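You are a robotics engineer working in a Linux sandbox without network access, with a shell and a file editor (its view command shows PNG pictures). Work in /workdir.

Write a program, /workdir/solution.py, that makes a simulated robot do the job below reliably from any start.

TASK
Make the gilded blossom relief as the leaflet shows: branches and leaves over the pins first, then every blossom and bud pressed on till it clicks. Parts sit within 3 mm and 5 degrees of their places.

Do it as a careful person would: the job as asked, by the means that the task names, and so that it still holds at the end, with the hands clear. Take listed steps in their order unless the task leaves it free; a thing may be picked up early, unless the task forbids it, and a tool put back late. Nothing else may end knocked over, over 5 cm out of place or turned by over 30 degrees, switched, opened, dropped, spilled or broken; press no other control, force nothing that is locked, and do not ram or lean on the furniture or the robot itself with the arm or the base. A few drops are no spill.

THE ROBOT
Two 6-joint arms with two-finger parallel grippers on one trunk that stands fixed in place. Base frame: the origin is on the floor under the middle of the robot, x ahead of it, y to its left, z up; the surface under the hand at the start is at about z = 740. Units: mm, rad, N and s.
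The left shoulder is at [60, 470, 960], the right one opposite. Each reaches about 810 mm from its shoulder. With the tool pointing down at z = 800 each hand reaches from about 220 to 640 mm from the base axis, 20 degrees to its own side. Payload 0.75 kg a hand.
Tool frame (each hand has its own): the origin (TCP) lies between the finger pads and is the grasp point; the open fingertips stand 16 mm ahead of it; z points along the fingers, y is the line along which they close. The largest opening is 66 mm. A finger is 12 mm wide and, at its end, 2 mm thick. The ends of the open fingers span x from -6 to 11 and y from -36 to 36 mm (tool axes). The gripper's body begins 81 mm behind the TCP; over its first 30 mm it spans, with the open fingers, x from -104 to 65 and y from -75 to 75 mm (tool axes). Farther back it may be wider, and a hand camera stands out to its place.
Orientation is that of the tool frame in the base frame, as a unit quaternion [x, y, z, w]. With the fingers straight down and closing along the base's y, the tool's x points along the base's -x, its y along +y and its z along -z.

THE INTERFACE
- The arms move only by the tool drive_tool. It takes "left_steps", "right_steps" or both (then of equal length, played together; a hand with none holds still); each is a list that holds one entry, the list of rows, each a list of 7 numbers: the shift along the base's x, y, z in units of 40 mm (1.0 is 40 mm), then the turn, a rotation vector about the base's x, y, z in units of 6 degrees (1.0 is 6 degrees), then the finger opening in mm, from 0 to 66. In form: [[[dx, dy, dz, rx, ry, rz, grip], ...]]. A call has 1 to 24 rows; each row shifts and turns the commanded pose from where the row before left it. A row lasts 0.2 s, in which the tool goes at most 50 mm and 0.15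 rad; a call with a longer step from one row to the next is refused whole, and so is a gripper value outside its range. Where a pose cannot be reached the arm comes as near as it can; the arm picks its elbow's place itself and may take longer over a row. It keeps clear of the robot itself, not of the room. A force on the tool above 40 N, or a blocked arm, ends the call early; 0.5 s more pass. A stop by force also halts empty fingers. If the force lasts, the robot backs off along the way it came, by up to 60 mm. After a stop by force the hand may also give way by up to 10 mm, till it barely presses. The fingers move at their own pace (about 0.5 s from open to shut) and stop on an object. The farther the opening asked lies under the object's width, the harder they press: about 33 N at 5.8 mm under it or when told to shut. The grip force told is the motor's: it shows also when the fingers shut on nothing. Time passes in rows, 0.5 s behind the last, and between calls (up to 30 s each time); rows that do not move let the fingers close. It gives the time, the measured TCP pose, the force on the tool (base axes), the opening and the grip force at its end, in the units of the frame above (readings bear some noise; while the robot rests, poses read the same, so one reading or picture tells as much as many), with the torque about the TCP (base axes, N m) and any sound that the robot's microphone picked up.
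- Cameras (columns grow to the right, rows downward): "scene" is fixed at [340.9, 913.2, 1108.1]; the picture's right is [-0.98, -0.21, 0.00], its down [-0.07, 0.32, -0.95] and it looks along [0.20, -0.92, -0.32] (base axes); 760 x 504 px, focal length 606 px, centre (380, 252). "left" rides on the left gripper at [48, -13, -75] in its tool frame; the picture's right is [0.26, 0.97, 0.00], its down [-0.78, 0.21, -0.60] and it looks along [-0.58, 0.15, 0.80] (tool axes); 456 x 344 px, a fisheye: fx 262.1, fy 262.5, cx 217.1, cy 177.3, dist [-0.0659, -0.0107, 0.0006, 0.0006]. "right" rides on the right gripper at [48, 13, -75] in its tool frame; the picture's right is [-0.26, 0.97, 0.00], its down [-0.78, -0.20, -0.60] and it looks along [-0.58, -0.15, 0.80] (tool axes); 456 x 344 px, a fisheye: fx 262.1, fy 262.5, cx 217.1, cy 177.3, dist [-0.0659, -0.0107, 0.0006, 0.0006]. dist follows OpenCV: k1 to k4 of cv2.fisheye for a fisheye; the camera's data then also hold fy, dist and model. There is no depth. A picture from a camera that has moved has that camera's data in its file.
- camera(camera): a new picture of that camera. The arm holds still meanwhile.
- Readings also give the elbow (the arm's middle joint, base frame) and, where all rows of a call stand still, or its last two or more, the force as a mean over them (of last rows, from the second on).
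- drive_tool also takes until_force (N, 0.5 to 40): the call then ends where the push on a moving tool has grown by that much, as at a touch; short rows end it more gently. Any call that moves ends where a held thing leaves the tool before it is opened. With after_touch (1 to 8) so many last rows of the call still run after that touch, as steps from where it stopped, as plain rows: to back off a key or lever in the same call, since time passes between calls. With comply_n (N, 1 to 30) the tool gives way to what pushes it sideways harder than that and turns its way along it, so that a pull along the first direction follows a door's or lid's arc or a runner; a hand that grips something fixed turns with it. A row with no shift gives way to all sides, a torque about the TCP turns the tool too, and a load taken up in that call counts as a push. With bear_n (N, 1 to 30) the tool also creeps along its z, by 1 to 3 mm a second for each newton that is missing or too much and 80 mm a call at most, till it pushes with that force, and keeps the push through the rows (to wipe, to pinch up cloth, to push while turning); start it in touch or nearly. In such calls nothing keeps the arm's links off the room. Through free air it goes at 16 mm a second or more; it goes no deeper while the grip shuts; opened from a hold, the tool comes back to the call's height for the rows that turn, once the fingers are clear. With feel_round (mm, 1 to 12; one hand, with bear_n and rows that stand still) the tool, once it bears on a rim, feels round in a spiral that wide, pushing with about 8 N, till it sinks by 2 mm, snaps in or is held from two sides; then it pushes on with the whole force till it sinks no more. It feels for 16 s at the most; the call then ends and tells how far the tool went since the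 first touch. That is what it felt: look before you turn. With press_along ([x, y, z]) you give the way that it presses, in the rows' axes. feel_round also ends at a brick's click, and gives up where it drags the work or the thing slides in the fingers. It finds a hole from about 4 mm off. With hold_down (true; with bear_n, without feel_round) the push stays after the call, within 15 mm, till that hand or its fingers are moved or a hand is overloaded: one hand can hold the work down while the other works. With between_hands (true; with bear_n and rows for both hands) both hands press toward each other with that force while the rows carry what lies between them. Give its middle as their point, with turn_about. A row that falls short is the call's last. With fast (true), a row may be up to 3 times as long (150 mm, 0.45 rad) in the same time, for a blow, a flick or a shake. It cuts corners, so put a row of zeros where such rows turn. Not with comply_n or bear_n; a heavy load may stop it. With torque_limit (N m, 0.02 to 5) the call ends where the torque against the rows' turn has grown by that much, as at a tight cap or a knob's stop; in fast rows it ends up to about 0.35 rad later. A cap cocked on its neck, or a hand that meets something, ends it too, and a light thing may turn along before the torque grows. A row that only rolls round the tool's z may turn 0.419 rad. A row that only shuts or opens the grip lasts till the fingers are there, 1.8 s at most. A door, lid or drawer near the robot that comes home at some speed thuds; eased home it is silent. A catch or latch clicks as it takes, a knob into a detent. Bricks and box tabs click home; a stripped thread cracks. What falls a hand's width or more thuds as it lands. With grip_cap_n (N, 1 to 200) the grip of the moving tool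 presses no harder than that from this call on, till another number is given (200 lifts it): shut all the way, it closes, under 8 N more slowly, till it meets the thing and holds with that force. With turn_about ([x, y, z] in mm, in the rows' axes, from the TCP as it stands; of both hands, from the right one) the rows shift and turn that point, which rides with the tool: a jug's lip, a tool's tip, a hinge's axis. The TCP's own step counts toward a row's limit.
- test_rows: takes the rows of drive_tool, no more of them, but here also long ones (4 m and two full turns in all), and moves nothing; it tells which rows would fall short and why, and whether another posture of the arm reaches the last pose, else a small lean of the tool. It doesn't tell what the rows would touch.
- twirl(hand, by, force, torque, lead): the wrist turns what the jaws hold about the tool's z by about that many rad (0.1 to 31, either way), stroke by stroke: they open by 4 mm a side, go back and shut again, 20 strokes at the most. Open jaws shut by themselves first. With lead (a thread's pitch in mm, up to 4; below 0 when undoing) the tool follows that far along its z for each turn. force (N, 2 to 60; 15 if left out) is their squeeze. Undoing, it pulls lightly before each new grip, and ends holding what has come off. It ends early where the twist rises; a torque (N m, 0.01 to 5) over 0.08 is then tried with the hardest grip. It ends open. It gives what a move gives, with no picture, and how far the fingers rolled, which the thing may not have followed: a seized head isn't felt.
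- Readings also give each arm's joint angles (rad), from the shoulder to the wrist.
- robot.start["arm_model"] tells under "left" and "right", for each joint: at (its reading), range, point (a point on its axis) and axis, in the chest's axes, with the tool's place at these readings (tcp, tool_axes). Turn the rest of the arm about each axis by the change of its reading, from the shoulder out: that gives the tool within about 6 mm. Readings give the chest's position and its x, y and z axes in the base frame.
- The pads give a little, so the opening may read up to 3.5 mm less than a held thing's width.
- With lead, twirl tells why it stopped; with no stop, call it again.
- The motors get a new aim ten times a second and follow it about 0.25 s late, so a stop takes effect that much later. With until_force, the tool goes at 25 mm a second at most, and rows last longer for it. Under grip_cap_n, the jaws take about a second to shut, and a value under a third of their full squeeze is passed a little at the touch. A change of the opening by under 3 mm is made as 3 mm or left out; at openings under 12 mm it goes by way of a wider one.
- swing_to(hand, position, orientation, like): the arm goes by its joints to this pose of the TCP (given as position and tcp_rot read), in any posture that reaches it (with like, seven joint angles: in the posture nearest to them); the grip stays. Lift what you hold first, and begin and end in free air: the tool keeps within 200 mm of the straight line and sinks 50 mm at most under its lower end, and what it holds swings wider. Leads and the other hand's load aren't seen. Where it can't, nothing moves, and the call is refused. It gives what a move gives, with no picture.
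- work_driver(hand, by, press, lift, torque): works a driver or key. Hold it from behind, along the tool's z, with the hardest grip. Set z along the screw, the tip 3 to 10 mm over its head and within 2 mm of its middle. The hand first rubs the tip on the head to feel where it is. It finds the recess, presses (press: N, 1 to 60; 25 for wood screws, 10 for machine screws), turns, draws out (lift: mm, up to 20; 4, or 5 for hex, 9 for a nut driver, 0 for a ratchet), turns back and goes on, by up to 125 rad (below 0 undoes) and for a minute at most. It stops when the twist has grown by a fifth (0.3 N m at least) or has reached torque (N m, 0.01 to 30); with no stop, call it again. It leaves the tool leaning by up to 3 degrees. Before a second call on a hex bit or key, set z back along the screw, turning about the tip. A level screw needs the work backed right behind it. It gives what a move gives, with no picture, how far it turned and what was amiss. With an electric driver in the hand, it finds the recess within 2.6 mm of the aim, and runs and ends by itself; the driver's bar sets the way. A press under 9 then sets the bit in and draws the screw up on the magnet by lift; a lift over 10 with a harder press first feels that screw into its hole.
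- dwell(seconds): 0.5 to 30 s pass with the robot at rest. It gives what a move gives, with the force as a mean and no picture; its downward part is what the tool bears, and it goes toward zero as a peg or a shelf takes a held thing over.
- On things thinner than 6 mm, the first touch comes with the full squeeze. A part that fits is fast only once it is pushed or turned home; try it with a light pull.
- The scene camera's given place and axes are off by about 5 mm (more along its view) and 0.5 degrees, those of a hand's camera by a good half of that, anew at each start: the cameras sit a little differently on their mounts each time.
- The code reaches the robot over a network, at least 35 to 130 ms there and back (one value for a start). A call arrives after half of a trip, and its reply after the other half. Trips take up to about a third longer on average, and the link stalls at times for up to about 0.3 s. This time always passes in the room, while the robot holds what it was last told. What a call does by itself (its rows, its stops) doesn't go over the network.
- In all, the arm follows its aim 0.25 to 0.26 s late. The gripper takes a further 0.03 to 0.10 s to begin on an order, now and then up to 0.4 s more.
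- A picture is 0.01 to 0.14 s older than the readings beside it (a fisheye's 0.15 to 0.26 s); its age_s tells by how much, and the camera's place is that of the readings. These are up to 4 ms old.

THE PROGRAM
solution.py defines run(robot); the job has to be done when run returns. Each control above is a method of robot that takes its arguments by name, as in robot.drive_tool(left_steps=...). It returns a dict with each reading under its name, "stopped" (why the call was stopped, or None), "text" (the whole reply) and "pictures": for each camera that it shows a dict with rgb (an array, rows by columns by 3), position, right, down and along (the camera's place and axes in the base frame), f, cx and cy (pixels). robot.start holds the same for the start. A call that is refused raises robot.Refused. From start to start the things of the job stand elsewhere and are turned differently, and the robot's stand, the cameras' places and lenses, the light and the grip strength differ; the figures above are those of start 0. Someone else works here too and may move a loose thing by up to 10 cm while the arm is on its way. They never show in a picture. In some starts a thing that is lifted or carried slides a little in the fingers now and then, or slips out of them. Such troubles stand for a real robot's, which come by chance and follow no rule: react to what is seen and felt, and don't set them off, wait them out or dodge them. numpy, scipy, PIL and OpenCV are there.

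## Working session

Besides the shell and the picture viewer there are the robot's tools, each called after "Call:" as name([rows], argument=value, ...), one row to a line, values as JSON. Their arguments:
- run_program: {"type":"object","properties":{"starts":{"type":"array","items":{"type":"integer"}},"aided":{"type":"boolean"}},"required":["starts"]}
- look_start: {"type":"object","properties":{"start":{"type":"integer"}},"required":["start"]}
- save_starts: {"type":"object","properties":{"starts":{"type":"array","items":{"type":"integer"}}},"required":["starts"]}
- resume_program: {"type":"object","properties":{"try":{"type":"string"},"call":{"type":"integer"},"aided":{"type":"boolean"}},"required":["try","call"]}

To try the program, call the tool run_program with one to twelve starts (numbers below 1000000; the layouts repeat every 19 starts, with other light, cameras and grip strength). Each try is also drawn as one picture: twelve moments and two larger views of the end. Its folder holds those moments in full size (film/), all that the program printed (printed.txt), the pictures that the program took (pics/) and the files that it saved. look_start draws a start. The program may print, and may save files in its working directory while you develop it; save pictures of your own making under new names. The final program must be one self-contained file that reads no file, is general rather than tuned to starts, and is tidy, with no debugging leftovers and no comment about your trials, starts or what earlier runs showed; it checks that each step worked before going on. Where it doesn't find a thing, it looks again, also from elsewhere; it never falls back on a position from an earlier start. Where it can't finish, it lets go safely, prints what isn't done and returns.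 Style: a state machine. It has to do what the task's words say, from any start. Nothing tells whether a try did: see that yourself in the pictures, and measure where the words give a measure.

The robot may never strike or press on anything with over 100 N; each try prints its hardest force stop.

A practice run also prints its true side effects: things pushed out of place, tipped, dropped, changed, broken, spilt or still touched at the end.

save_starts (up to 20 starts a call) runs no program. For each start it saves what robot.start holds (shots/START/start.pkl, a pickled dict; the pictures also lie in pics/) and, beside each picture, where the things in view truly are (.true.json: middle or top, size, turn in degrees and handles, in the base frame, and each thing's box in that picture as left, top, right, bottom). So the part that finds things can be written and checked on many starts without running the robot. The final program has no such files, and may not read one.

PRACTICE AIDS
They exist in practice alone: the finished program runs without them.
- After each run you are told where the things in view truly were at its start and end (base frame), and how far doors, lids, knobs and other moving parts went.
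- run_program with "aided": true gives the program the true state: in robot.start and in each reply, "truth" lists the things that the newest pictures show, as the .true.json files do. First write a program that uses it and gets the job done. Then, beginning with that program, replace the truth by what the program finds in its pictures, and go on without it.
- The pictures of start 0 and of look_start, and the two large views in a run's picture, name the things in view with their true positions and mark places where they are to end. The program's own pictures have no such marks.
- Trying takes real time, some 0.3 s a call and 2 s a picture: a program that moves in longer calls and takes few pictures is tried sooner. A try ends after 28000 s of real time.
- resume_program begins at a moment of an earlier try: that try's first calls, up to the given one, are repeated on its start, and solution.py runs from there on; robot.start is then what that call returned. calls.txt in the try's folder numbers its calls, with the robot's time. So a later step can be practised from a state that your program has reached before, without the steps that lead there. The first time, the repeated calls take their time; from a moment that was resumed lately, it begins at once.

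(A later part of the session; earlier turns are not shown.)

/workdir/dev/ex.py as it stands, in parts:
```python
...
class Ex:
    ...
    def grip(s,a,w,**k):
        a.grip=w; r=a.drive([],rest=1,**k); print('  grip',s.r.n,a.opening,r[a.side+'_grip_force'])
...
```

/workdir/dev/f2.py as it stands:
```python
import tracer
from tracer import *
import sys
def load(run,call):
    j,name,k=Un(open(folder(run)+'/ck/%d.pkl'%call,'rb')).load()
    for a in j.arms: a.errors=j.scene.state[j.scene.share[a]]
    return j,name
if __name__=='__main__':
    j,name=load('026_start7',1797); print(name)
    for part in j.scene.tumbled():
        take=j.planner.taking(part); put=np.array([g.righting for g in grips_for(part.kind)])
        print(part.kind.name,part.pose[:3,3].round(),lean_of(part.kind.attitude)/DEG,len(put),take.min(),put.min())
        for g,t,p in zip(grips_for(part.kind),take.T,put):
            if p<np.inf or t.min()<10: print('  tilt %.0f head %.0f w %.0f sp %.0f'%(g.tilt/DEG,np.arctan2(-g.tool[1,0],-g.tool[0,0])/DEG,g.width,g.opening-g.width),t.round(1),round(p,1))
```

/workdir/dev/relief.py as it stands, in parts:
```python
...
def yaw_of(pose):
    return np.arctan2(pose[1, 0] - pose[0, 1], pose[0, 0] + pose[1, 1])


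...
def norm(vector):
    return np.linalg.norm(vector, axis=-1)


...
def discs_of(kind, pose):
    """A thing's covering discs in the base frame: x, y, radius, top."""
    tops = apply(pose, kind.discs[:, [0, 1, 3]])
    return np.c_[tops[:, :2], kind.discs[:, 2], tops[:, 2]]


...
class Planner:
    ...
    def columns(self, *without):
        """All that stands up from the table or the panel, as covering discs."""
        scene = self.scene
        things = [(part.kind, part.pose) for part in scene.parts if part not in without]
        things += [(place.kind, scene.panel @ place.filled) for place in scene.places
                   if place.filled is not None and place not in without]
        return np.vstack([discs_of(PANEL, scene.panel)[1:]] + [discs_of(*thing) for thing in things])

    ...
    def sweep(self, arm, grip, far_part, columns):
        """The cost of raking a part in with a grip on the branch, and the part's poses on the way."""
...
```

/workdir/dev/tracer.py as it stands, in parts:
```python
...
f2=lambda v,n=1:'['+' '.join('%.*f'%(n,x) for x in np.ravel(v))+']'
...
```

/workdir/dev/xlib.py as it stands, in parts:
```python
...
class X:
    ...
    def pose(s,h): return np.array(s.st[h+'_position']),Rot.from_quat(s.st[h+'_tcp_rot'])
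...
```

Call:
run_program(starts=[52,53,54,55,56,57], aided=true)

```text
start 52: the program ran to its end; ended at 811 s after 647 calls; force stops 0; side effects: none; picture: runs/036_start52/film.png
truly, at the start (base frame, mm): gilded panel middle [493.0, 13.0, 758.0], turned -94.0 degrees; thick branch middle [391.0, 279.0, 744.0], turned -111.0 degrees; long branch middle [586.0, 327.0, 744.0], turned -99.0 degrees; forked branch middle [570.0, 451.0, 744.0], turned -86.0 degrees; bent branch middle [536.0, 294.0, 744.0], turned -72.0 degrees; leaf rosette middle [655.0, 188.0, 744.0], turned -76.0 degrees; leaf rosette middle [728.0, 256.0, 744.0], turned -54.0 degrees; leaf rosette middle [727.0, 337.0, 744.0], turned -43.0 degrees; white blossom middle [372.0, -194.0, 747.0], turned -120.0 degrees; white blossom middle [509.0, -275.0, 747.0], turned -41.0 degrees; white blossom middle [666.0, -312.0, 747.0], turned -8.0 degrees; white blossom middle [379.0, -292.0, 747.0], turned -10.0 degrees; white blossom middle [650.0, -190.0, 747.0], turned 6.0 degrees; pink blossom middle [443.0, -239.0, 747.0], turned 69.0 degrees; pink blossom middle [439.0, -299.0, 747.0], turned 81.0 degrees; pink blossom middle [669.0, -104.0, 747.0], turned 137.0 degrees
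truly, at the end (base frame, mm): gilded panel middle [354.0, -30.0, 758.0], turned -89.0 degrees; thick branch middle [292.0, 49.0, 764.0], turned -89.0 degrees; long branch middle [394.0, -93.0, 764.0], turned -89.0 degrees; forked branch middle [378.0, 48.0, 764.0], turned -88.0 degrees; bent branch middle [313.0, -92.0, 764.0], turned -88.0 degrees; leaf rosette middle [266.0, 7.0, 764.0], turned 151.0 degrees; leaf rosette middle [356.0, -116.0, 764.0], turned -149.0 degrees; leaf rosette middle [413.0, -9.0, 764.0], turned -89.0 degrees; white blossom middle [513.0, -348.0, 747.0], turned -147.0 degrees; white blossom middle [509.0, -275.0, 747.0], turned -41.0 degrees; white blossom middle [666.0, -312.0, 747.0], turned -8.0 degrees; white blossom middle [379.0, -292.0, 747.0], turned -10.0 degrees; pink blossom middle [443.0, -239.0, 747.0], turned 69.0 degrees; pink blossom middle [439.0, -299.0, 747.0], turned 81.0 degrees; pink blossom middle [669.0, -104.0, 747.0], turned 137.0 degrees; pink blossom middle [474.0, -406.0, 747.0], turned -173.0 degrees
Not done, as None: bud at (-20, 60), bud at (85, 0), bud at (-40, -87), pink blossom at (-125, 36), pink blossom at (-88, -5), pink blossom at (20, 8), pink blossom at (30, 85), pink blossom at (90, -50), white blossom at (-105, -70), white blossom at (-75, 55), white blossom at (-45, -35), white blossom at (25, -55), white blossom at (75, 50).
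calls 647 views 102 clock 810.7 cpu 53 wall 689

start 53: the program ran to its end; ended at 996 s after 754 calls; force stops 0; side effects: none; picture: runs/036_start53/film.png
truly, at the start (base frame, mm): gilded panel middle [539.0, 13.0, 758.0], turned -88.0 degrees; thick branch middle [327.0, 253.0, 744.0], turned -98.0 degrees; long branch middle [629.0, 348.0, 744.0], turned -98.0 degrees; forked branch middle [379.0, 449.0, 744.0], turned -62.0 degrees; bent branch middle [484.0, 282.0, 744.0], turned -100.0 degrees; leaf rosette middle [671.0, 208.0, 744.0], turned -73.0 degrees; leaf rosette middle [725.0, 273.0, 744.0], turned -33.0 degrees; leaf rosette middle [586.0, 253.0, 744.0], turned -50.0 degrees; white blossom middle [453.0, -181.0, 747.0], turned -101.0 degrees; white blossom middle [511.0, -254.0, 747.0], turned -47.0 degrees; white blossom middle [644.0, -343.0, 747.0], turned -36.0 degrees; white blossom middle [376.0, -384.0, 747.0], turned 12.0 degrees; white blossom middle [642.0, -215.0, 747.0], turned 15.0 degrees; pink blossom middle [362.0, -279.0, 747.0], turned 92.0 degrees; pink blossom middle [493.0, -350.0, 747.0], turned 100.0 degrees; pink blossom middle [580.0, -192.0, 747.0], turned 114.0 degrees
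truly, at the end (base frame, mm): gilded panel middle [353.0, -36.0, 758.0], turned -95.0 degrees; thick branch middle [300.0, 49.0, 764.0], turned -95.0 degrees; long branch middle [387.0, -102.0, 764.0], turned -95.0 degrees; forked branch middle [385.0, 39.0, 764.0], turned -94.0 degrees; bent branch middle [307.0, -94.0, 764.0], turned -94.0 degrees; leaf rosette middle [415.0, -21.0, 764.0], turned -95.0 degrees; leaf rosette middle [346.0, -122.0, 764.0], turned -94.0 degrees; leaf rosette middle [270.0, 11.0, 764.0], turned -35.0 degrees; white blossom middle [503.0, -429.0, 747.0], turned -132.0 degrees; white blossom middle [511.0, -254.0, 747.0], turned -47.0 degrees; white blossom middle [644.0, -343.0, 747.0], turned -36.0 degrees; white blossom middle [376.0, -384.0, 747.0], turned 12.0 degrees; white blossom middle [642.0, -215.0, 747.0], turned 15.0 degrees; pink blossom middle [362.0, -279.0, 747.0], turned 92.0 degrees; pink blossom middle [493.0, -350.0, 747.0], turned 100.0 degrees; pink blossom middle [504.0, -504.0, 747.0], turned 79.0 degrees
Not done, as None: bud at (-20, 60), bud at (85, 0), bud at (-40, -87), pink blossom at (-125, 36), pink blossom at (-88, -5), pink blossom at (20, 8), pink blossom at (30, 85), pink blossom at (90, -50), white blossom at (-105, -70), white blossom at (-75, 55), white blossom at (-45, -35), white blossom at (25, -55), white blossom at (75, 50).
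calls 754 views 138 clock 996.2 cpu 84 wall 829

start 54: the program ran to its end; ended at 896 s after 705 calls; force stops 0; side effects: none; picture: runs/036_start54/film.png
truly, at the start (base frame, mm): gilded panel middle [505.0, 29.0, 758.0], turned -82.0 degrees; thick branch middle [400.0, 292.0, 744.0], turned -112.0 degrees; long branch middle [646.0, 325.0, 744.0], turned -109.0 degrees; forked branch middle [381.0, 477.0, 744.0], turned -88.0 degrees; bent branch middle [527.0, 293.0, 744.0], turned -93.0 degrees; leaf rosette middle [678.0, 155.0, 744.0], turned -73.0 degrees; leaf rosette middle [703.0, 254.0, 744.0], turned -90.0 degrees; leaf rosette middle [735.0, 374.0, 744.0], turned -33.0 degrees; white blossom middle [327.0, -88.0, 747.0], turned -110.0 degrees; white blossom middle [430.0, -204.0, 747.0], turned -56.0 degrees; white blossom middle [607.0, -305.0, 747.0], turned -35.0 degrees; white blossom middle [322.0, -378.0, 747.0], turned 16.0 degrees; white blossom middle [682.0, -172.0, 747.0], turned 62.0 degrees; pink blossom middle [389.0, -277.0, 747.0], turned 83.0 degrees; pink blossom middle [503.0, -257.0, 747.0], turned 110.0 degrees; pink blossom middle [575.0, -173.0, 747.0], turned 136.0 degrees
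truly, at the end (base frame, mm): gilded panel middle [351.0, -41.0, 758.0], turned -96.0 degrees; thick branch middle [300.0, 46.0, 764.0], turned -96.0 degrees; long branch middle [383.0, -107.0, 764.0], turned -96.0 degrees; forked branch middle [385.0, 34.0, 764.0], turned -96.0 degrees; bent branch middle [303.0, -96.0, 764.0], turned -96.0 degrees; leaf rosette middle [413.0, -27.0, 764.0], turned -96.0 degrees; leaf rosette middle [269.0, 8.0, 764.0], turned -36.0 degrees; leaf rosette middle [342.0, -126.0, 764.0], turned -156.0 degrees; white blossom middle [460.0, -402.0, 747.0], turned -156.0 degrees; white blossom middle [512.0, -502.0, 747.0], turned -95.0 degrees; white blossom middle [607.0, -305.0, 747.0], turned -35.0 degrees; white blossom middle [322.0, -378.0, 747.0], turned 16.0 degrees; white blossom middle [682.0, -172.0, 747.0], turned 62.0 degrees; pink blossom middle [389.0, -277.0, 747.0], turned 83.0 degrees; pink blossom middle [503.0, -257.0, 747.0], turned 110.0 degrees; pink blossom middle [575.0, -173.0, 747.0], turned 136.0 degrees
Not done, as None: bud at (-20, 60), bud at (85, 0), bud at (-40, -87), pink blossom at (-125, 36), pink blossom at (-88, -5), pink blossom at (20, 8), pink blossom at (30, 85), pink blossom at (90, -50), white blossom at (-105, -70), white blossom at (-75, 55), white blossom at (-45, -35), white blossom at (25, -55), white blossom at (75, 50).
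calls 705 views 106 clock 896.3 cpu 50 wall 738

start 55: the program ran to its end; ended at 947 s after 690 calls; force stops 0; side effects: none; picture: runs/036_start55/film.png
truly, at the start (base frame, mm): gilded panel middle [554.0, 19.0, 758.0], turned -85.0 degrees; thick branch middle [341.0, 248.0, 744.0], turned -106.0 degrees; long branch middle [613.0, 306.0, 744.0], turned -105.0 degrees; forked branch middle [391.0, 416.0, 744.0], turned -66.0 degrees; bent branch middle [515.0, 296.0, 744.0], turned -94.0 degrees; leaf rosette middle [695.0, 224.0, 744.0], turned -101.0 degrees; leaf rosette middle [713.0, 287.0, 744.0], turned -76.0 degrees; leaf rosette middle [741.0, 372.0, 744.0], turned -53.0 degrees; white blossom middle [400.0, -158.0, 747.0], turned -91.0 degrees; white blossom middle [503.0, -258.0, 747.0], turned -49.0 degrees; white blossom middle [650.0, -295.0, 747.0], turned -58.0 degrees; white blossom middle [416.0, -332.0, 747.0], turned 12.0 degrees; white blossom middle [672.0, -200.0, 747.0], turned 45.0 degrees; pink blossom middle [333.0, -230.0, 747.0], turned 89.0 degrees; pink blossom middle [508.0, -322.0, 747.0], turned 66.0 degrees; pink blossom middle [598.0, -180.0, 747.0], turned 102.0 degrees
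truly, at the end (base frame, mm): gilded panel middle [354.0, -33.0, 758.0], turned -94.0 degrees; thick branch middle [299.0, 51.0, 764.0], turned -93.0 degrees; long branch middle [389.0, -98.0, 764.0], turned -94.0 degrees; forked branch middle [385.0, 44.0, 764.0], turned -93.0 degrees; bent branch middle [309.0, -90.0, 764.0], turned -93.0 degrees; leaf rosette middle [416.0, -17.0, 764.0], turned -153.0 degrees; leaf rosette middle [269.0, 13.0, 764.0], turned -153.0 degrees; leaf rosette middle [349.0, -118.0, 764.0], turned -153.0 degrees; white blossom middle [504.0, -550.0, 747.0], turned -143.0 degrees; white blossom middle [503.0, -258.0, 747.0], turned -49.0 degrees; white blossom middle [650.0, -295.0, 747.0], turned -58.0 degrees; white blossom middle [416.0, -332.0, 747.0], turned 12.0 degrees; white blossom middle [672.0, -200.0, 747.0], turned 45.0 degrees; pink blossom middle [333.0, -230.0, 747.0], turned 89.0 degrees; pink blossom middle [508.0, -322.0, 747.0], turned 66.0 degrees; pink blossom middle [505.0, -474.0, 747.0], turned 74.0 degrees
Not done, as None: bud at (-20, 60), bud at (85, 0), bud at (-40, -87), pink blossom at (-125, 36), pink blossom at (-88, -5), pink blossom at (20, 8), pink blossom at (30, 85), pink blossom at (90, -50), white blossom at (-105, -70), white blossom at (-75, 55), white blossom at (-45, -35), white blossom at (25, -55), white blossom at (75, 50).
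calls 690 views 116 clock 947.1 cpu 65 wall 768

start 56: the program ran to its end; ended at 857 s after 639 calls; force stops 0; side effects: none; picture: runs/036_start56/film.png
truly, at the start (base frame, mm): gilded panel middle [486.0, 1.0, 758.0], turned -87.0 degrees; thick branch middle [412.0, 289.0, 744.0], turned -144.0 degrees; long branch middle [604.0, 288.0, 744.0], turned -132.0 degrees; forked branch middle [376.0, 452.0, 744.0], turned -114.0 degrees; bent branch middle [565.0, 342.0, 744.0], turned -114.0 degrees; leaf rosette middle [708.0, 175.0, 744.0], turned -115.0 degrees; leaf rosette middle [695.0, 292.0, 744.0], turned -58.0 degrees; leaf rosette middle [701.0, 391.0, 744.0], turned -79.0 degrees; white blossom middle [331.0, -71.0, 747.0], turned -75.0 degrees; white blossom middle [516.0, -256.0, 747.0], turned -68.0 degrees; white blossom middle [630.0, -292.0, 747.0], turned -35.0 degrees; white blossom middle [343.0, -418.0, 747.0], turned -4.0 degrees; white blossom middle [638.0, -207.0, 747.0], turned 20.0 degrees; pink blossom middle [453.0, -284.0, 747.0], turned 92.0 degrees; pink blossom middle [401.0, -260.0, 747.0], turned 90.0 degrees; pink blossom middle [647.0, -128.0, 747.0], turned 110.0 degrees
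truly, at the end (base frame, mm): gilded panel middle [353.0, -29.0, 758.0], turned -92.0 degrees; thick branch middle [297.0, 54.0, 764.0], turned -92.0 degrees; long branch middle [390.0, -93.0, 764.0], turned -92.0 degrees; forked branch middle [382.0, 48.0, 764.0], turned -92.0 degrees; bent branch middle [309.0, -88.0, 764.0], turned -92.0 degrees; leaf rosette middle [350.0, -114.0, 764.0], turned -32.0 degrees; leaf rosette middle [268.0, 15.0, 764.0], turned -153.0 degrees; leaf rosette middle [414.0, -11.0, 764.0], turned -92.0 degrees; white blossom middle [537.0, -322.0, 747.0], turned -113.0 degrees; white blossom middle [516.0, -256.0, 747.0], turned -68.0 degrees; white blossom middle [630.0, -292.0, 747.0], turned -35.0 degrees; white blossom middle [343.0, -418.0, 747.0], turned -4.0 degrees; white blossom middle [638.0, -207.0, 747.0], turned 20.0 degrees; pink blossom middle [453.0, -284.0, 747.0], turned 92.0 degrees; pink blossom middle [401.0, -260.0, 747.0], turned 90.0 degrees; pink blossom middle [647.0, -128.0, 747.0], turned 110.0 degrees
Not done, as None: bud at (-20, 60), bud at (85, 0), bud at (-40, -87), pink blossom at (-125, 36), pink blossom at (-88, -5), pink blossom at (20, 8), pink blossom at (30, 85), pink blossom at (90, -50), white blossom at (-105, -70), white blossom at (-75, 55), white blossom at (-45, -35), white blossom at (25, -55), white blossom at (75, 50).
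calls 639 views 109 clock 856.7 cpu 82 wall 712

start 57: the program ran to its end; ended at 894 s after 656 calls; force stops 0; side effects: none; picture: runs/036_start57/film.png
truly, at the start (base frame, mm): gilded panel middle [536.0, -75.0, 758.0], turned -91.0 degrees; thick branch middle [387.0, 198.0, 744.0], turned -126.0 degrees; long branch middle [606.0, 191.0, 744.0], turned -132.0 degrees; forked branch middle [356.0, 370.0, 744.0], turned -98.0 degrees; bent branch middle [528.0, 211.0, 744.0], turned -83.0 degrees; leaf rosette middle [620.0, 125.0, 744.0], turned -111.0 degrees; leaf rosette middle [696.0, 197.0, 744.0], turned -66.0 degrees; leaf rosette middle [710.0, 306.0, 744.0], turned 0.0 degrees; white blossom middle [366.0, -298.0, 747.0], turned -85.0 degrees; white blossom middle [505.0, -373.0, 747.0], turned -57.0 degrees; white blossom middle [579.0, -425.0, 747.0], turned -44.0 degrees; white blossom middle [502.0, -548.0, 747.0], turned -11.0 degrees; white blossom middle [736.0, -284.0, 747.0], turned 12.0 degrees; pink blossom middle [442.0, -322.0, 747.0], turned 53.0 degrees; pink blossom middle [395.0, -411.0, 747.0], turned 94.0 degrees; pink blossom middle [614.0, -294.0, 747.0], turned 122.0 degrees
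truly, at the end (base frame, mm): gilded panel middle [357.0, -40.0, 758.0], turned -87.0 degrees; thick branch middle [293.0, 39.0, 764.0], turned -87.0 degrees; long branch middle [399.0, -100.0, 764.0], turned -87.0 degrees; forked branch middle [379.0, 39.0, 764.0], turned -87.0 degrees; bent branch middle [319.0, -103.0, 764.0], turned -87.0 degrees; leaf rosette middle [268.0, -4.0, 764.0], turned -87.0 degrees; leaf rosette middle [362.0, -125.0, 764.0], turned -147.0 degrees; leaf rosette middle [416.0, -17.0, 764.0], turned -27.0 degrees; white blossom middle [366.0, -298.0, 747.0], turned -85.0 degrees; white blossom middle [505.0, -373.0, 747.0], turned -57.0 degrees; white blossom middle [579.0, -425.0, 747.0], turned -44.0 degrees; white blossom middle [502.0, -548.0, 747.0], turned -11.0 degrees; white blossom middle [736.0, -284.0, 747.0], turned 12.0 degrees; pink blossom middle [442.0, -322.0, 747.0], turned 53.0 degrees; pink blossom middle [395.0, -411.0, 747.0], turned 94.0 degrees; pink blossom middle [614.0, -294.0, 747.0], turned 122.0 degrees
Not done, as None: bud at (-20, 60), bud at (85, 0), bud at (-40, -87), pink blossom at (-125, 36), pink blossom at (-88, -5), pink blossom at (20, 8), pink blossom at (30, 85), pink blossom at (90, -50), white blossom at (-105, -70), white blossom at (-75, 55), white blossom at (-45, -35), white blossom at (25, -55), white blossom at (75, 50).
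calls 656 views 102 clock 894.1 cpu 50 wall 741
```

```bash
cd /workdir/dev; for s in 52 53 54 55 56 57; do echo == $s; awk '/FORCED RAKE/{f=1} f' ../runs/036_start$s/trace.txt | grep -E -A2 "^(RAKE|HUNT|DRAG|RECOVER|WITHDRAW|REOPEN)|PICK.*leaf|ADDED" | grep -vE "move end|^--|shut|fallen1|panel False" | awk '/^PICK.*leaf/{printf "%s ",substr($0,1,75); getline; print; next} /refit/{next} {print}' | cut -c1-150; done
```

```text
== 52
RAKE #351 t443 sb0
RAKE #383 t489 sb1
PICK #403 t520 sb2 left leaf rosette [617 332 741] tilt 18 -> leaf rosette    v67 refit True 0.97 172 [0.0 0.0 -1.0 -0.2 1.2 -0.0]
PICK #447 t569 sb0 left leaf rosette [614 253 741] tilt 18 -> leaf rosette    v73 refit False 0.00 0 [0.0 0.0 0.0 0.0 0.0 0.0]
HUNT #450 t573 sb1
  ADDED leaf rosette [730 252 745] lean 2 floor 0.0  TRUE [728 256 744] tilt 0
PLAN_PULL #460 t595 sb1
CHOOSE #460 t595 sb1
PICK #460 t595 sb1 left leaf rosette [656 184 741] tilt 25 -> leaf rosette    v77 refit True 0.92 158 [0.2 0.1 -0.5 1.8 0.1 -0.4]
PICK #512 t653 sb0 left leaf rosette [730 252 740] tilt 38 -> [285 200]   v83 refit True 0.95 137 [-0.0 -0.4 -0.1 -0.6 -0.7 -1.1]
PICK #544 t695 sb0 left leaf rosette [285 199 740] tilt 25 -> leaf rosette    v87 refit True 0.92 159 [0.0 -0.2 0.5 0.1 0.7 -0.2]
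== 53
RAKE #469 t632 sb0
RAKE #498 t676 sb1
PICK #520 t716 sb2 left leaf rosette [592 258 740] tilt 18 -> leaf rosette    v102 refit False 0.00 0 [0.0 0.0 0.0 0.0 0.0 0.0]
HUNT #523 t721 sb3
  ADDED leaf rosette [556 251 744] lean 2 floor 0.0  TRUE [552 248 744] tilt 0
PLAN_PULL #533 t739 sb3
CHOOSE #533 t739 sb3
PICK #533 t739 sb3 left leaf rosette [556 251 742] tilt 10 -> leaf rosette    v106 refit True 0.92 152 [0.1 0.0 0.0 -1.1 1.6 -0.2]
PICK #582 t793 sb0 left leaf rosette [560 224 740] tilt 18 -> leaf rosette    v112 refit False 0.16 28 [0.0 0.0 0.0 0.0 0.0 0.0]
HUNT #585 t797 sb1
  ADDED leaf rosette [561 215 744] lean 2 floor 0.0  TRUE [557 212 744] tilt 0
PLAN_PULL #596 t817 sb1
CHOOSE #596 t817 sb1
PICK #596 t817 sb1 left leaf rosette [561 215 742] tilt 18 -> leaf rosette    v116 refit True 0.96 164 [0.1 -0.0 -0.2 0.7 0.7 -0.4]
WITHDRAW #635 t865 sb1
    [-0.9 -0.1 42.2] [-1.1 -0.1 38.9] [-0.8 -0.2 35.8]F1 [-0.4 -0.2 33.7]F2 [0.3 -0.2 32.8]F1 [-0.1 0.8 31.5]F1 [0.6 0.9 30.4]F8 [0.6 0.8 30.6]F5 [1.7
ALIGN #637 t867 sb2
PICK #660 t888 sb0 left leaf rosette [616 287 740] tilt 25 -> leaf rosette    v123 refit True 0.93 151 [0.1 0.1 4.9 0.6 -1.3 -0.6]
== 54
RAKE #396 t510 sb0
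RAKE #431 t571 sb1
PICK #451 t604 sb2 left leaf rosette [586 272 741] tilt 10 -> leaf rosette    v73 refit True 0.96 183 [0.2 0.1 15.8 0.2 0.1 -0.6]
PICK #492 t652 sb0 left leaf rosette [585 229 741] tilt 18 -> leaf rosette    v79 refit True 0.94 166 [0.2 0.0 10.4 -0.6 0.8 -0.9]
PICK #542 t704 sb0 left leaf rosette [727 378 741] tilt 25 -> leaf rosette    v85 refit True 0.89 147 [0.1 0.1 -0.0 1.5 -1.6 -1.0]
PLAN_PULL #545 t710 sb1
PICK #545 t710 sb1 left leaf rosette [729 377 740] tilt 38 -> [285 200]   v86 refit True 0.97 141 [0.3 0.2 -0.1 0.4 -0.1 -1.3]
PICK #577 t752 sb1 left leaf rosette [289 199 741] tilt 25 -> leaf rosette    v90 refit True 0.90 145 [0.1 0.2 0.1 0.8 -1.3 -0.3]
WITHDRAW #623 t805 sb1
    [-1.3 0.9 41.6] [-3.1 0.3 35.7] [-3.0 0.2 36.2] [0.0 0.0 40.6] [0.1 -0.3 40.8] [-0.6 -0.3 38.0]F-1 [-0.1 -0.5 36.5]F-0 [-2.0 -0.6 31.7]F-2 [-1.4 -
ALIGN #625 t807 sb2
== 55
RAKE #361 t502 sb0
RAKE #390 t548 sb1
PICK #410 t584 sb2 left leaf rosette [603 283 740] tilt 10 -> leaf rosette    v71 refit False 0.07 13 [0.0 0.0 0.0 0.0 0.0 0.0]
HUNT #413 t588 sb3
  ADDED leaf rosette [600 316 744] lean 1 floor 0.0  TRUE [595 317 744] tilt 0
PLAN_PULL #424 t613 sb3
CHOOSE #424 t613 sb3
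PICK #424 t613 sb3 left leaf rosette [600 316 740] tilt 10 -> leaf rosette    v75 refit True 0.96 173 [0.0 0.0 -0.1 -0.1 0.6 -0.1]
PICK #462 t658 sb0 left leaf rosette [594 252 740] tilt 18 -> leaf rosette    v81 refit False 0.00 0 [0.0 0.0 0.0 0.0 0.0 0.0]
HUNT #465 t663 sb1
  ADDED leaf rosette [701 224 745] lean 2 floor 0.0  TRUE [695 224 744] tilt 0
PLAN_PULL #476 t688 sb1
CHOOSE #476 t688 sb1
PICK #476 t688 sb1 left leaf rosette [700 224 740] tilt 32 -> [485 300]   v85 refit True 0.96 143 [0.2 0.1 0.6 0.3 -0.4 -0.5]
PICK #502 t722 sb1 left leaf rosette [486 299 740] tilt 18 -> leaf rosette    v89 refit True 0.93 162 [0.1 0.0 -0.2 -0.2 0.8 0.2]
PICK #544 t769 sb0 left leaf rosette [745 371 741] tilt 38 -> [260 200]   v95 refit True 0.96 134 [0.2 0.0 2.5 -0.9 0.9 -0.7]
PICK #587 t828 sb0 left leaf rosette [263 199 740] tilt 25 -> leaf rosette    v99 refit True 0.94 151 [0.1 0.1 0.4 -0.0 0.1 -0.2]
== 56
RECOVER #375 t513 sb1
HUNT #375 t513 sb2
  v70 panel True 0.73 80 [354.2 -30.9 741.0 -92.8] [0.0 0.0 -0.2 -1.1 0.8 -0.0] 
  ADDED bent branch [430 213 746] lean 1 floor 0.0  TRUE [438 220 744] tilt 0
PLAN_PULL #386 t542 sb2
FORCED RAKE [699.0 286.7] 665
RAKE #398 t561 sb2
PICK #420 t598 sb3 left leaf rosette [599 338 741] tilt 10 -> leaf rosette    v76 refit True 0.96 168 [0.0 -0.1 8.1 2.6 -2.8 0.3]
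PICK #470 t654 sb0 left leaf rosette [703 386 741] tilt 25 -> leaf rosette    v82 refit True 0.91 142 [-0.0 0.0 -0.5 2.6 -2.1 0.0]
PICK #510 t696 sb0 left leaf rosette [712 170 741] tilt 44 -> [285 200]   v88 refit True 0.90 114 [0.0 0.2 -1.1 2.5 -0.0 -0.1]
PICK #539 t734 sb0 left leaf rosette [286 198 741] tilt 25 -> leaf rosette    v92 refit True 0.94 144 [0.2 -0.1 0.2 -1.7 -1.6 -0.2]
== 57
RAKE #392 t547 sb0
RAKE #423 t598 sb1
PICK #445 t644 sb2 left leaf rosette [460 275 739] tilt 0 -> leaf rosette a   v73 refit True 0.95 178 [0.1 -0.0 -0.2 0.4 0.2 -0.1]
PICK #492 t698 sb0 left leaf rosette [600 310 739] tilt 18 -> leaf rosette    v79 refit True 0.95 162 [-0.0 0.1 18.9 -1.8 -0.2 -0.4]
PICK #529 t740 sb0 left leaf rosette [579 197 739] tilt 25 -> leaf rosette    v85 refit True 0.94 149 [0.2 0.1 -2.9 -0.1 -0.2 -0.8]
```

```bash
cd /workdir/dev; awk '/PICK #3[67]/{f=1} /PICK #403/{f=0} f' ../runs/036_start52/trace.txt | cut -c1-130; echo; awk '/PICK #38/{f=1} /PICK #410/{f=0} f' ../runs/036_start55/trace.txt | cut -c1-130; echo; awk '/FORCED/{f=1} /HUNT #375/{f=0} f' ../runs/036_start56/trace.txt | cut -c1-130 | head -30; for s in 52 53 54 55 56 57; do grep -B4 "^RAKE" ../runs/036_start$s/trace.txt | grep -E "PICK|shut" | paste - - ; grep -A8 "^RAKE" ../runs/036_start$s/trace.txt | grep -E "held"; done
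```

```text
PICK #371 t476 sb1 left bent branch [416 196 741] tilt 32 -> upright
  v63 refit True 0.93 263 [0.0 0.0 0.0 0.1 -0.0 -0.1]
  v64 refit True 0.96 145 [-0.2 0.3 -0.1 0.3 0.2 0.1]
    shut 7.0
RAKE #383 t489 sb1
    move end [-0.6 -1.4 2.9] [0.5 -1.0 -4.5] False w7.0
    move end [-0.9 -2.3 1.9] [-11.6 -0.9 1.3] False w7.0
    move end [1.0 -0.8 -0.1] [1.4 0.0 1.5] False w7.0
    rake settle [1.0 -0.8 -0.1] [1.4 0.0 1.5]
    move end [-1.5 0.9 -2.2] [7.7 0.7 -3.1] False w7.0
SET_DOWN #388 t504 sb2
  v65 held 0.89 65 w7.0 [-0.7 1.1 -0.5 -2.0 -1.6 -0.0]
    F[-0 0 1] F[-6 2 4]
  v66 refit True 0.93 261 [0.1 0.3 -0.1 1.6 1.4 0.4]
PLAN_PULL #403 t520 sb2
CHOOSE #403 t520 sb2

PICK #381 t538 sb1 left bent branch [390 177 740] tilt 32 -> upright
  v67 refit True 0.95 252 [0.1 -0.0 0.2 -0.2 0.8 -0.5]
  v68 refit True 0.95 143 [-0.2 0.3 -0.1 -0.7 -0.1 -0.2]
    shut 7.2
RAKE #390 t548 sb1
    move end [1.2 -0.4 2.6] [1.3 -0.1 -4.3] False w7.2
    move end [-0.9 -1.8 1.0] [-11.8 0.8 0.6] False w7.2
    move end [1.1 -0.5 1.0] [-4.6 0.5 2.2] False w7.2
    rake settle [1.1 -0.5 1.0] [-4.6 0.5 2.2]
    move end [-3.0 1.8 -4.8] [7.5 -0.1 -1.8] False w7.4
SET_DOWN #395 t564 sb2
  v69 held 0.86 74 w7.4* [-4.5 11.1 -0.3 -1.7 -1.7 13.0]
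    F[-6 3 2] F[2 0 4]
  v70 refit True 0.98 301 [0.1 0.1 -0.4 3.8 0.5 -0.0]
PLAN_PULL #410 t584 sb2
CHOOSE #410 t584 sb2

FORCED RAKE [712.0 169.9] 718
PICK #328 t448 sb0 left bent branch [299 -89 761] tilt 18 -> [410 200]
  v61 refit True 0.98 353 [-0.1 -0.3 0.3 -2.0 -0.4 -0.5]
  v62 refit True 0.94 377 [0.1 -0.3 0.0 0.5 0.7 -0.1]
    shut 9.8
SET_DOWN #339 t463 sb0
  v63 held 0.96 341 w9.8 [-0.2 -0.0 -0.6 -0.1 0.2 0.4]
    F[2 -1 2] F[0 -0 7]
  v64 refit True 0.92 346 [0.1 -0.3 0.7 1.3 -0.0 -0.3]
PLAN_PULL #355 t482 sb0
FORCED RAKE [712.0 169.9] 718
PICK #355 t482 sb0 left bent branch [411 199 741] tilt 32 -> upright
  v65 refit True 0.97 263 [-0.0 -0.2 -0.1 2.9 -1.4 0.6]
  v66 refit True 0.97 201 [0.2 -0.1 0.2 -0.5 0.7 -0.4]
PLAN_PULL #363 t495 sb1
FORCED RAKE [699.0 286.7] 665
PICK #363 t495 sb1 left bent branch [412 197 741] tilt 10 -> [410 200]
  v67 refit True 0.94 368 [-0.1 0.1 -0.3 -2.1 0.8 0.0]
  v68 refit True 0.79 351 [0.0 0.2 0.0 -0.0 -0.1 -0.1]
    shut 10.0
SET_DOWN #374 t511 sb1
   #375 drive_tool stopped in row 3 (left hand): the held thing left the tool; the commanded pose is now the measured one []
RECOVER #375 t513 sb1
FORCED RAKE [699.0 286.7] 665
PICK #386 t542 sb2 left bent branch [430 213 741] tilt 32 -> upright
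  v72 refit True 0.95 256 [0.0 -0.3 -0.1 2.6 -1.2 0.3]
  v73 refit True 0.94 209 [0.2 -0.2 -0.1 0.6 0.7 -0.0]
    shut 11.2
RAKE #398 t561 sb2
    move end [0.5 -1.5 -0.1] [-0.4 -1.6 -4.5] False w11.2
PICK #337 t420 sb0 left bent branch [285 199 740] tilt 32 -> upright	    shut 7.2
PICK #371 t476 sb1 left bent branch [416 196 741] tilt 32 -> upright	    shut 7.0
  v61 held 0.44 39 w7.0* [0.0 0.0 0.0 0.0 0.0 0.0]
  v65 held 0.89 65 w7.0 [-0.7 1.1 -0.5 -2.0 -1.6 -0.0]
PICK #455 t610 sb0 left bent branch [384 175 741] tilt 32 -> upright	    shut 6.8
PICK #489 t666 sb1 left bent branch [389 177 741] tilt 32 -> upright	    shut 7.1
  v96 held 0.88 46 w6.8 [-0.0 0.6 -0.2 -2.6 -1.3 -0.0]
  v100 held 0.93 56 w7.1 [-0.3 0.3 0.0 -2.2 -1.2 -0.6]
PICK #385 t489 sb0 left bent branch [336 175 740] tilt 32 -> upright	    shut 7.0
PICK #416 t545 sb1 left bent branch [390 179 739] tilt 32 -> upright	    shut 11.5
  v67 held 0.91 60 w7.0 [-0.6 0.7 0.2 -2.6 -1.5 -0.3]
  v71 held 0.95 116 w11.5 [0.1 -0.1 0.1 -0.7 0.4 1.2]
PICK #349 t480 sb0 left bent branch [385 175 739] tilt 32 -> upright	    shut 7.0
PICK #381 t538 sb1 left bent branch [390 177 740] tilt 32 -> upright	    shut 7.2
  v65 held 0.68 44 w7.0* [-2.2 3.6 -0.2 -3.8 -3.8 1.9]
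  v69 held 0.86 74 w7.4* [-4.5 11.1 -0.3 -1.7 -1.7 13.0]
PICK #386 t542 sb2 left bent branch [430 213 741] tilt 32 -> upright	    shut 11.2
  v74 held 0.95 104 w11.2 [0.4 -0.3 0.2 -1.4 -0.7 0.5]
PICK #378 t522 sb0 left bent branch [286 174 739] tilt 32 -> upright	    shut 7.0
PICK #413 t588 sb1 left bent branch [408 198 738] tilt 32 -> upright	    shut 7.0
  v67 held 0.94 62 w7.0 [-0.4 0.8 -0.5 -2.0 -0.4 -0.6]
  v71 held 0.94 64 w7.0 [-0.7 0.9 -0.2 -2.5 0.2 -0.2]
```

```bash
cd /workdir/dev; cat > g2.py <<'E'
from f2 import *
import sys
ims=[]
for run,call in ('036_start52',383),('036_start55',390),('036_start53',469),('036_start55',361):
    j,name=load(run,call); e=j.errand; part=e.far_part; sc=j.scene
    R.EASY_REACH=norm(part.pose[:2,3]-j.arm.shoulder[:2])-110
    c,way=j.planner.sweep(j.arm,e.grip,part,j.planner.columns(part))
    print(run,name,f2(part.pose[:3,3]),'cost %.1f dir %.0f'%(c,yaw_of(way[0])/DEG),[f2(p.pose[:2,3],0) for p in sc.parts if p.kind is LEAF])
    im=np.full((500,500,3),255,np.uint8); P=lambda x,y:(int((450-y)*1.1),int((900-x)*1.1))
    for x,y,r,_ in np.vstack([j.planner.columns(),LEAFLET_ZONE]): cv2.circle(im,P(x,y),int(r*1.1),(0,150,0),1)
    for w,col in ((way[0],(0,0,200)),(way[-1],(200,0,0))):
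        for x,y,r,_ in discs_of(RAKE,w@e.grip.raking): cv2.circle(im,P(x,y),int(r*1.1),col,1)
    ims.append(im)
cv2.imwrite('a.png',np.hstack(ims)[:, :2000])
E
python3 g2.py
```

```text
036_start52 rake [729.0 332.1 740.7] cost 3.7 dir 180 ['[614 253]', '[729 332]', '[656 184]']
036_start55 rake [700.4 222.9 740.4] cost 12.9 dir 165 ['[603 283]', '[700 223]', '[745 371]']
036_start53 rake [674.6 213.4 740.1] cost 8.8 dir 175 ['[675 213]', '[728 278]', '[592 258]']
036_start55 rake [718.1 285.6 740.4] cost 4.9 dir -178 ['[718 286]', '[700 223]', '[745 371]']
```

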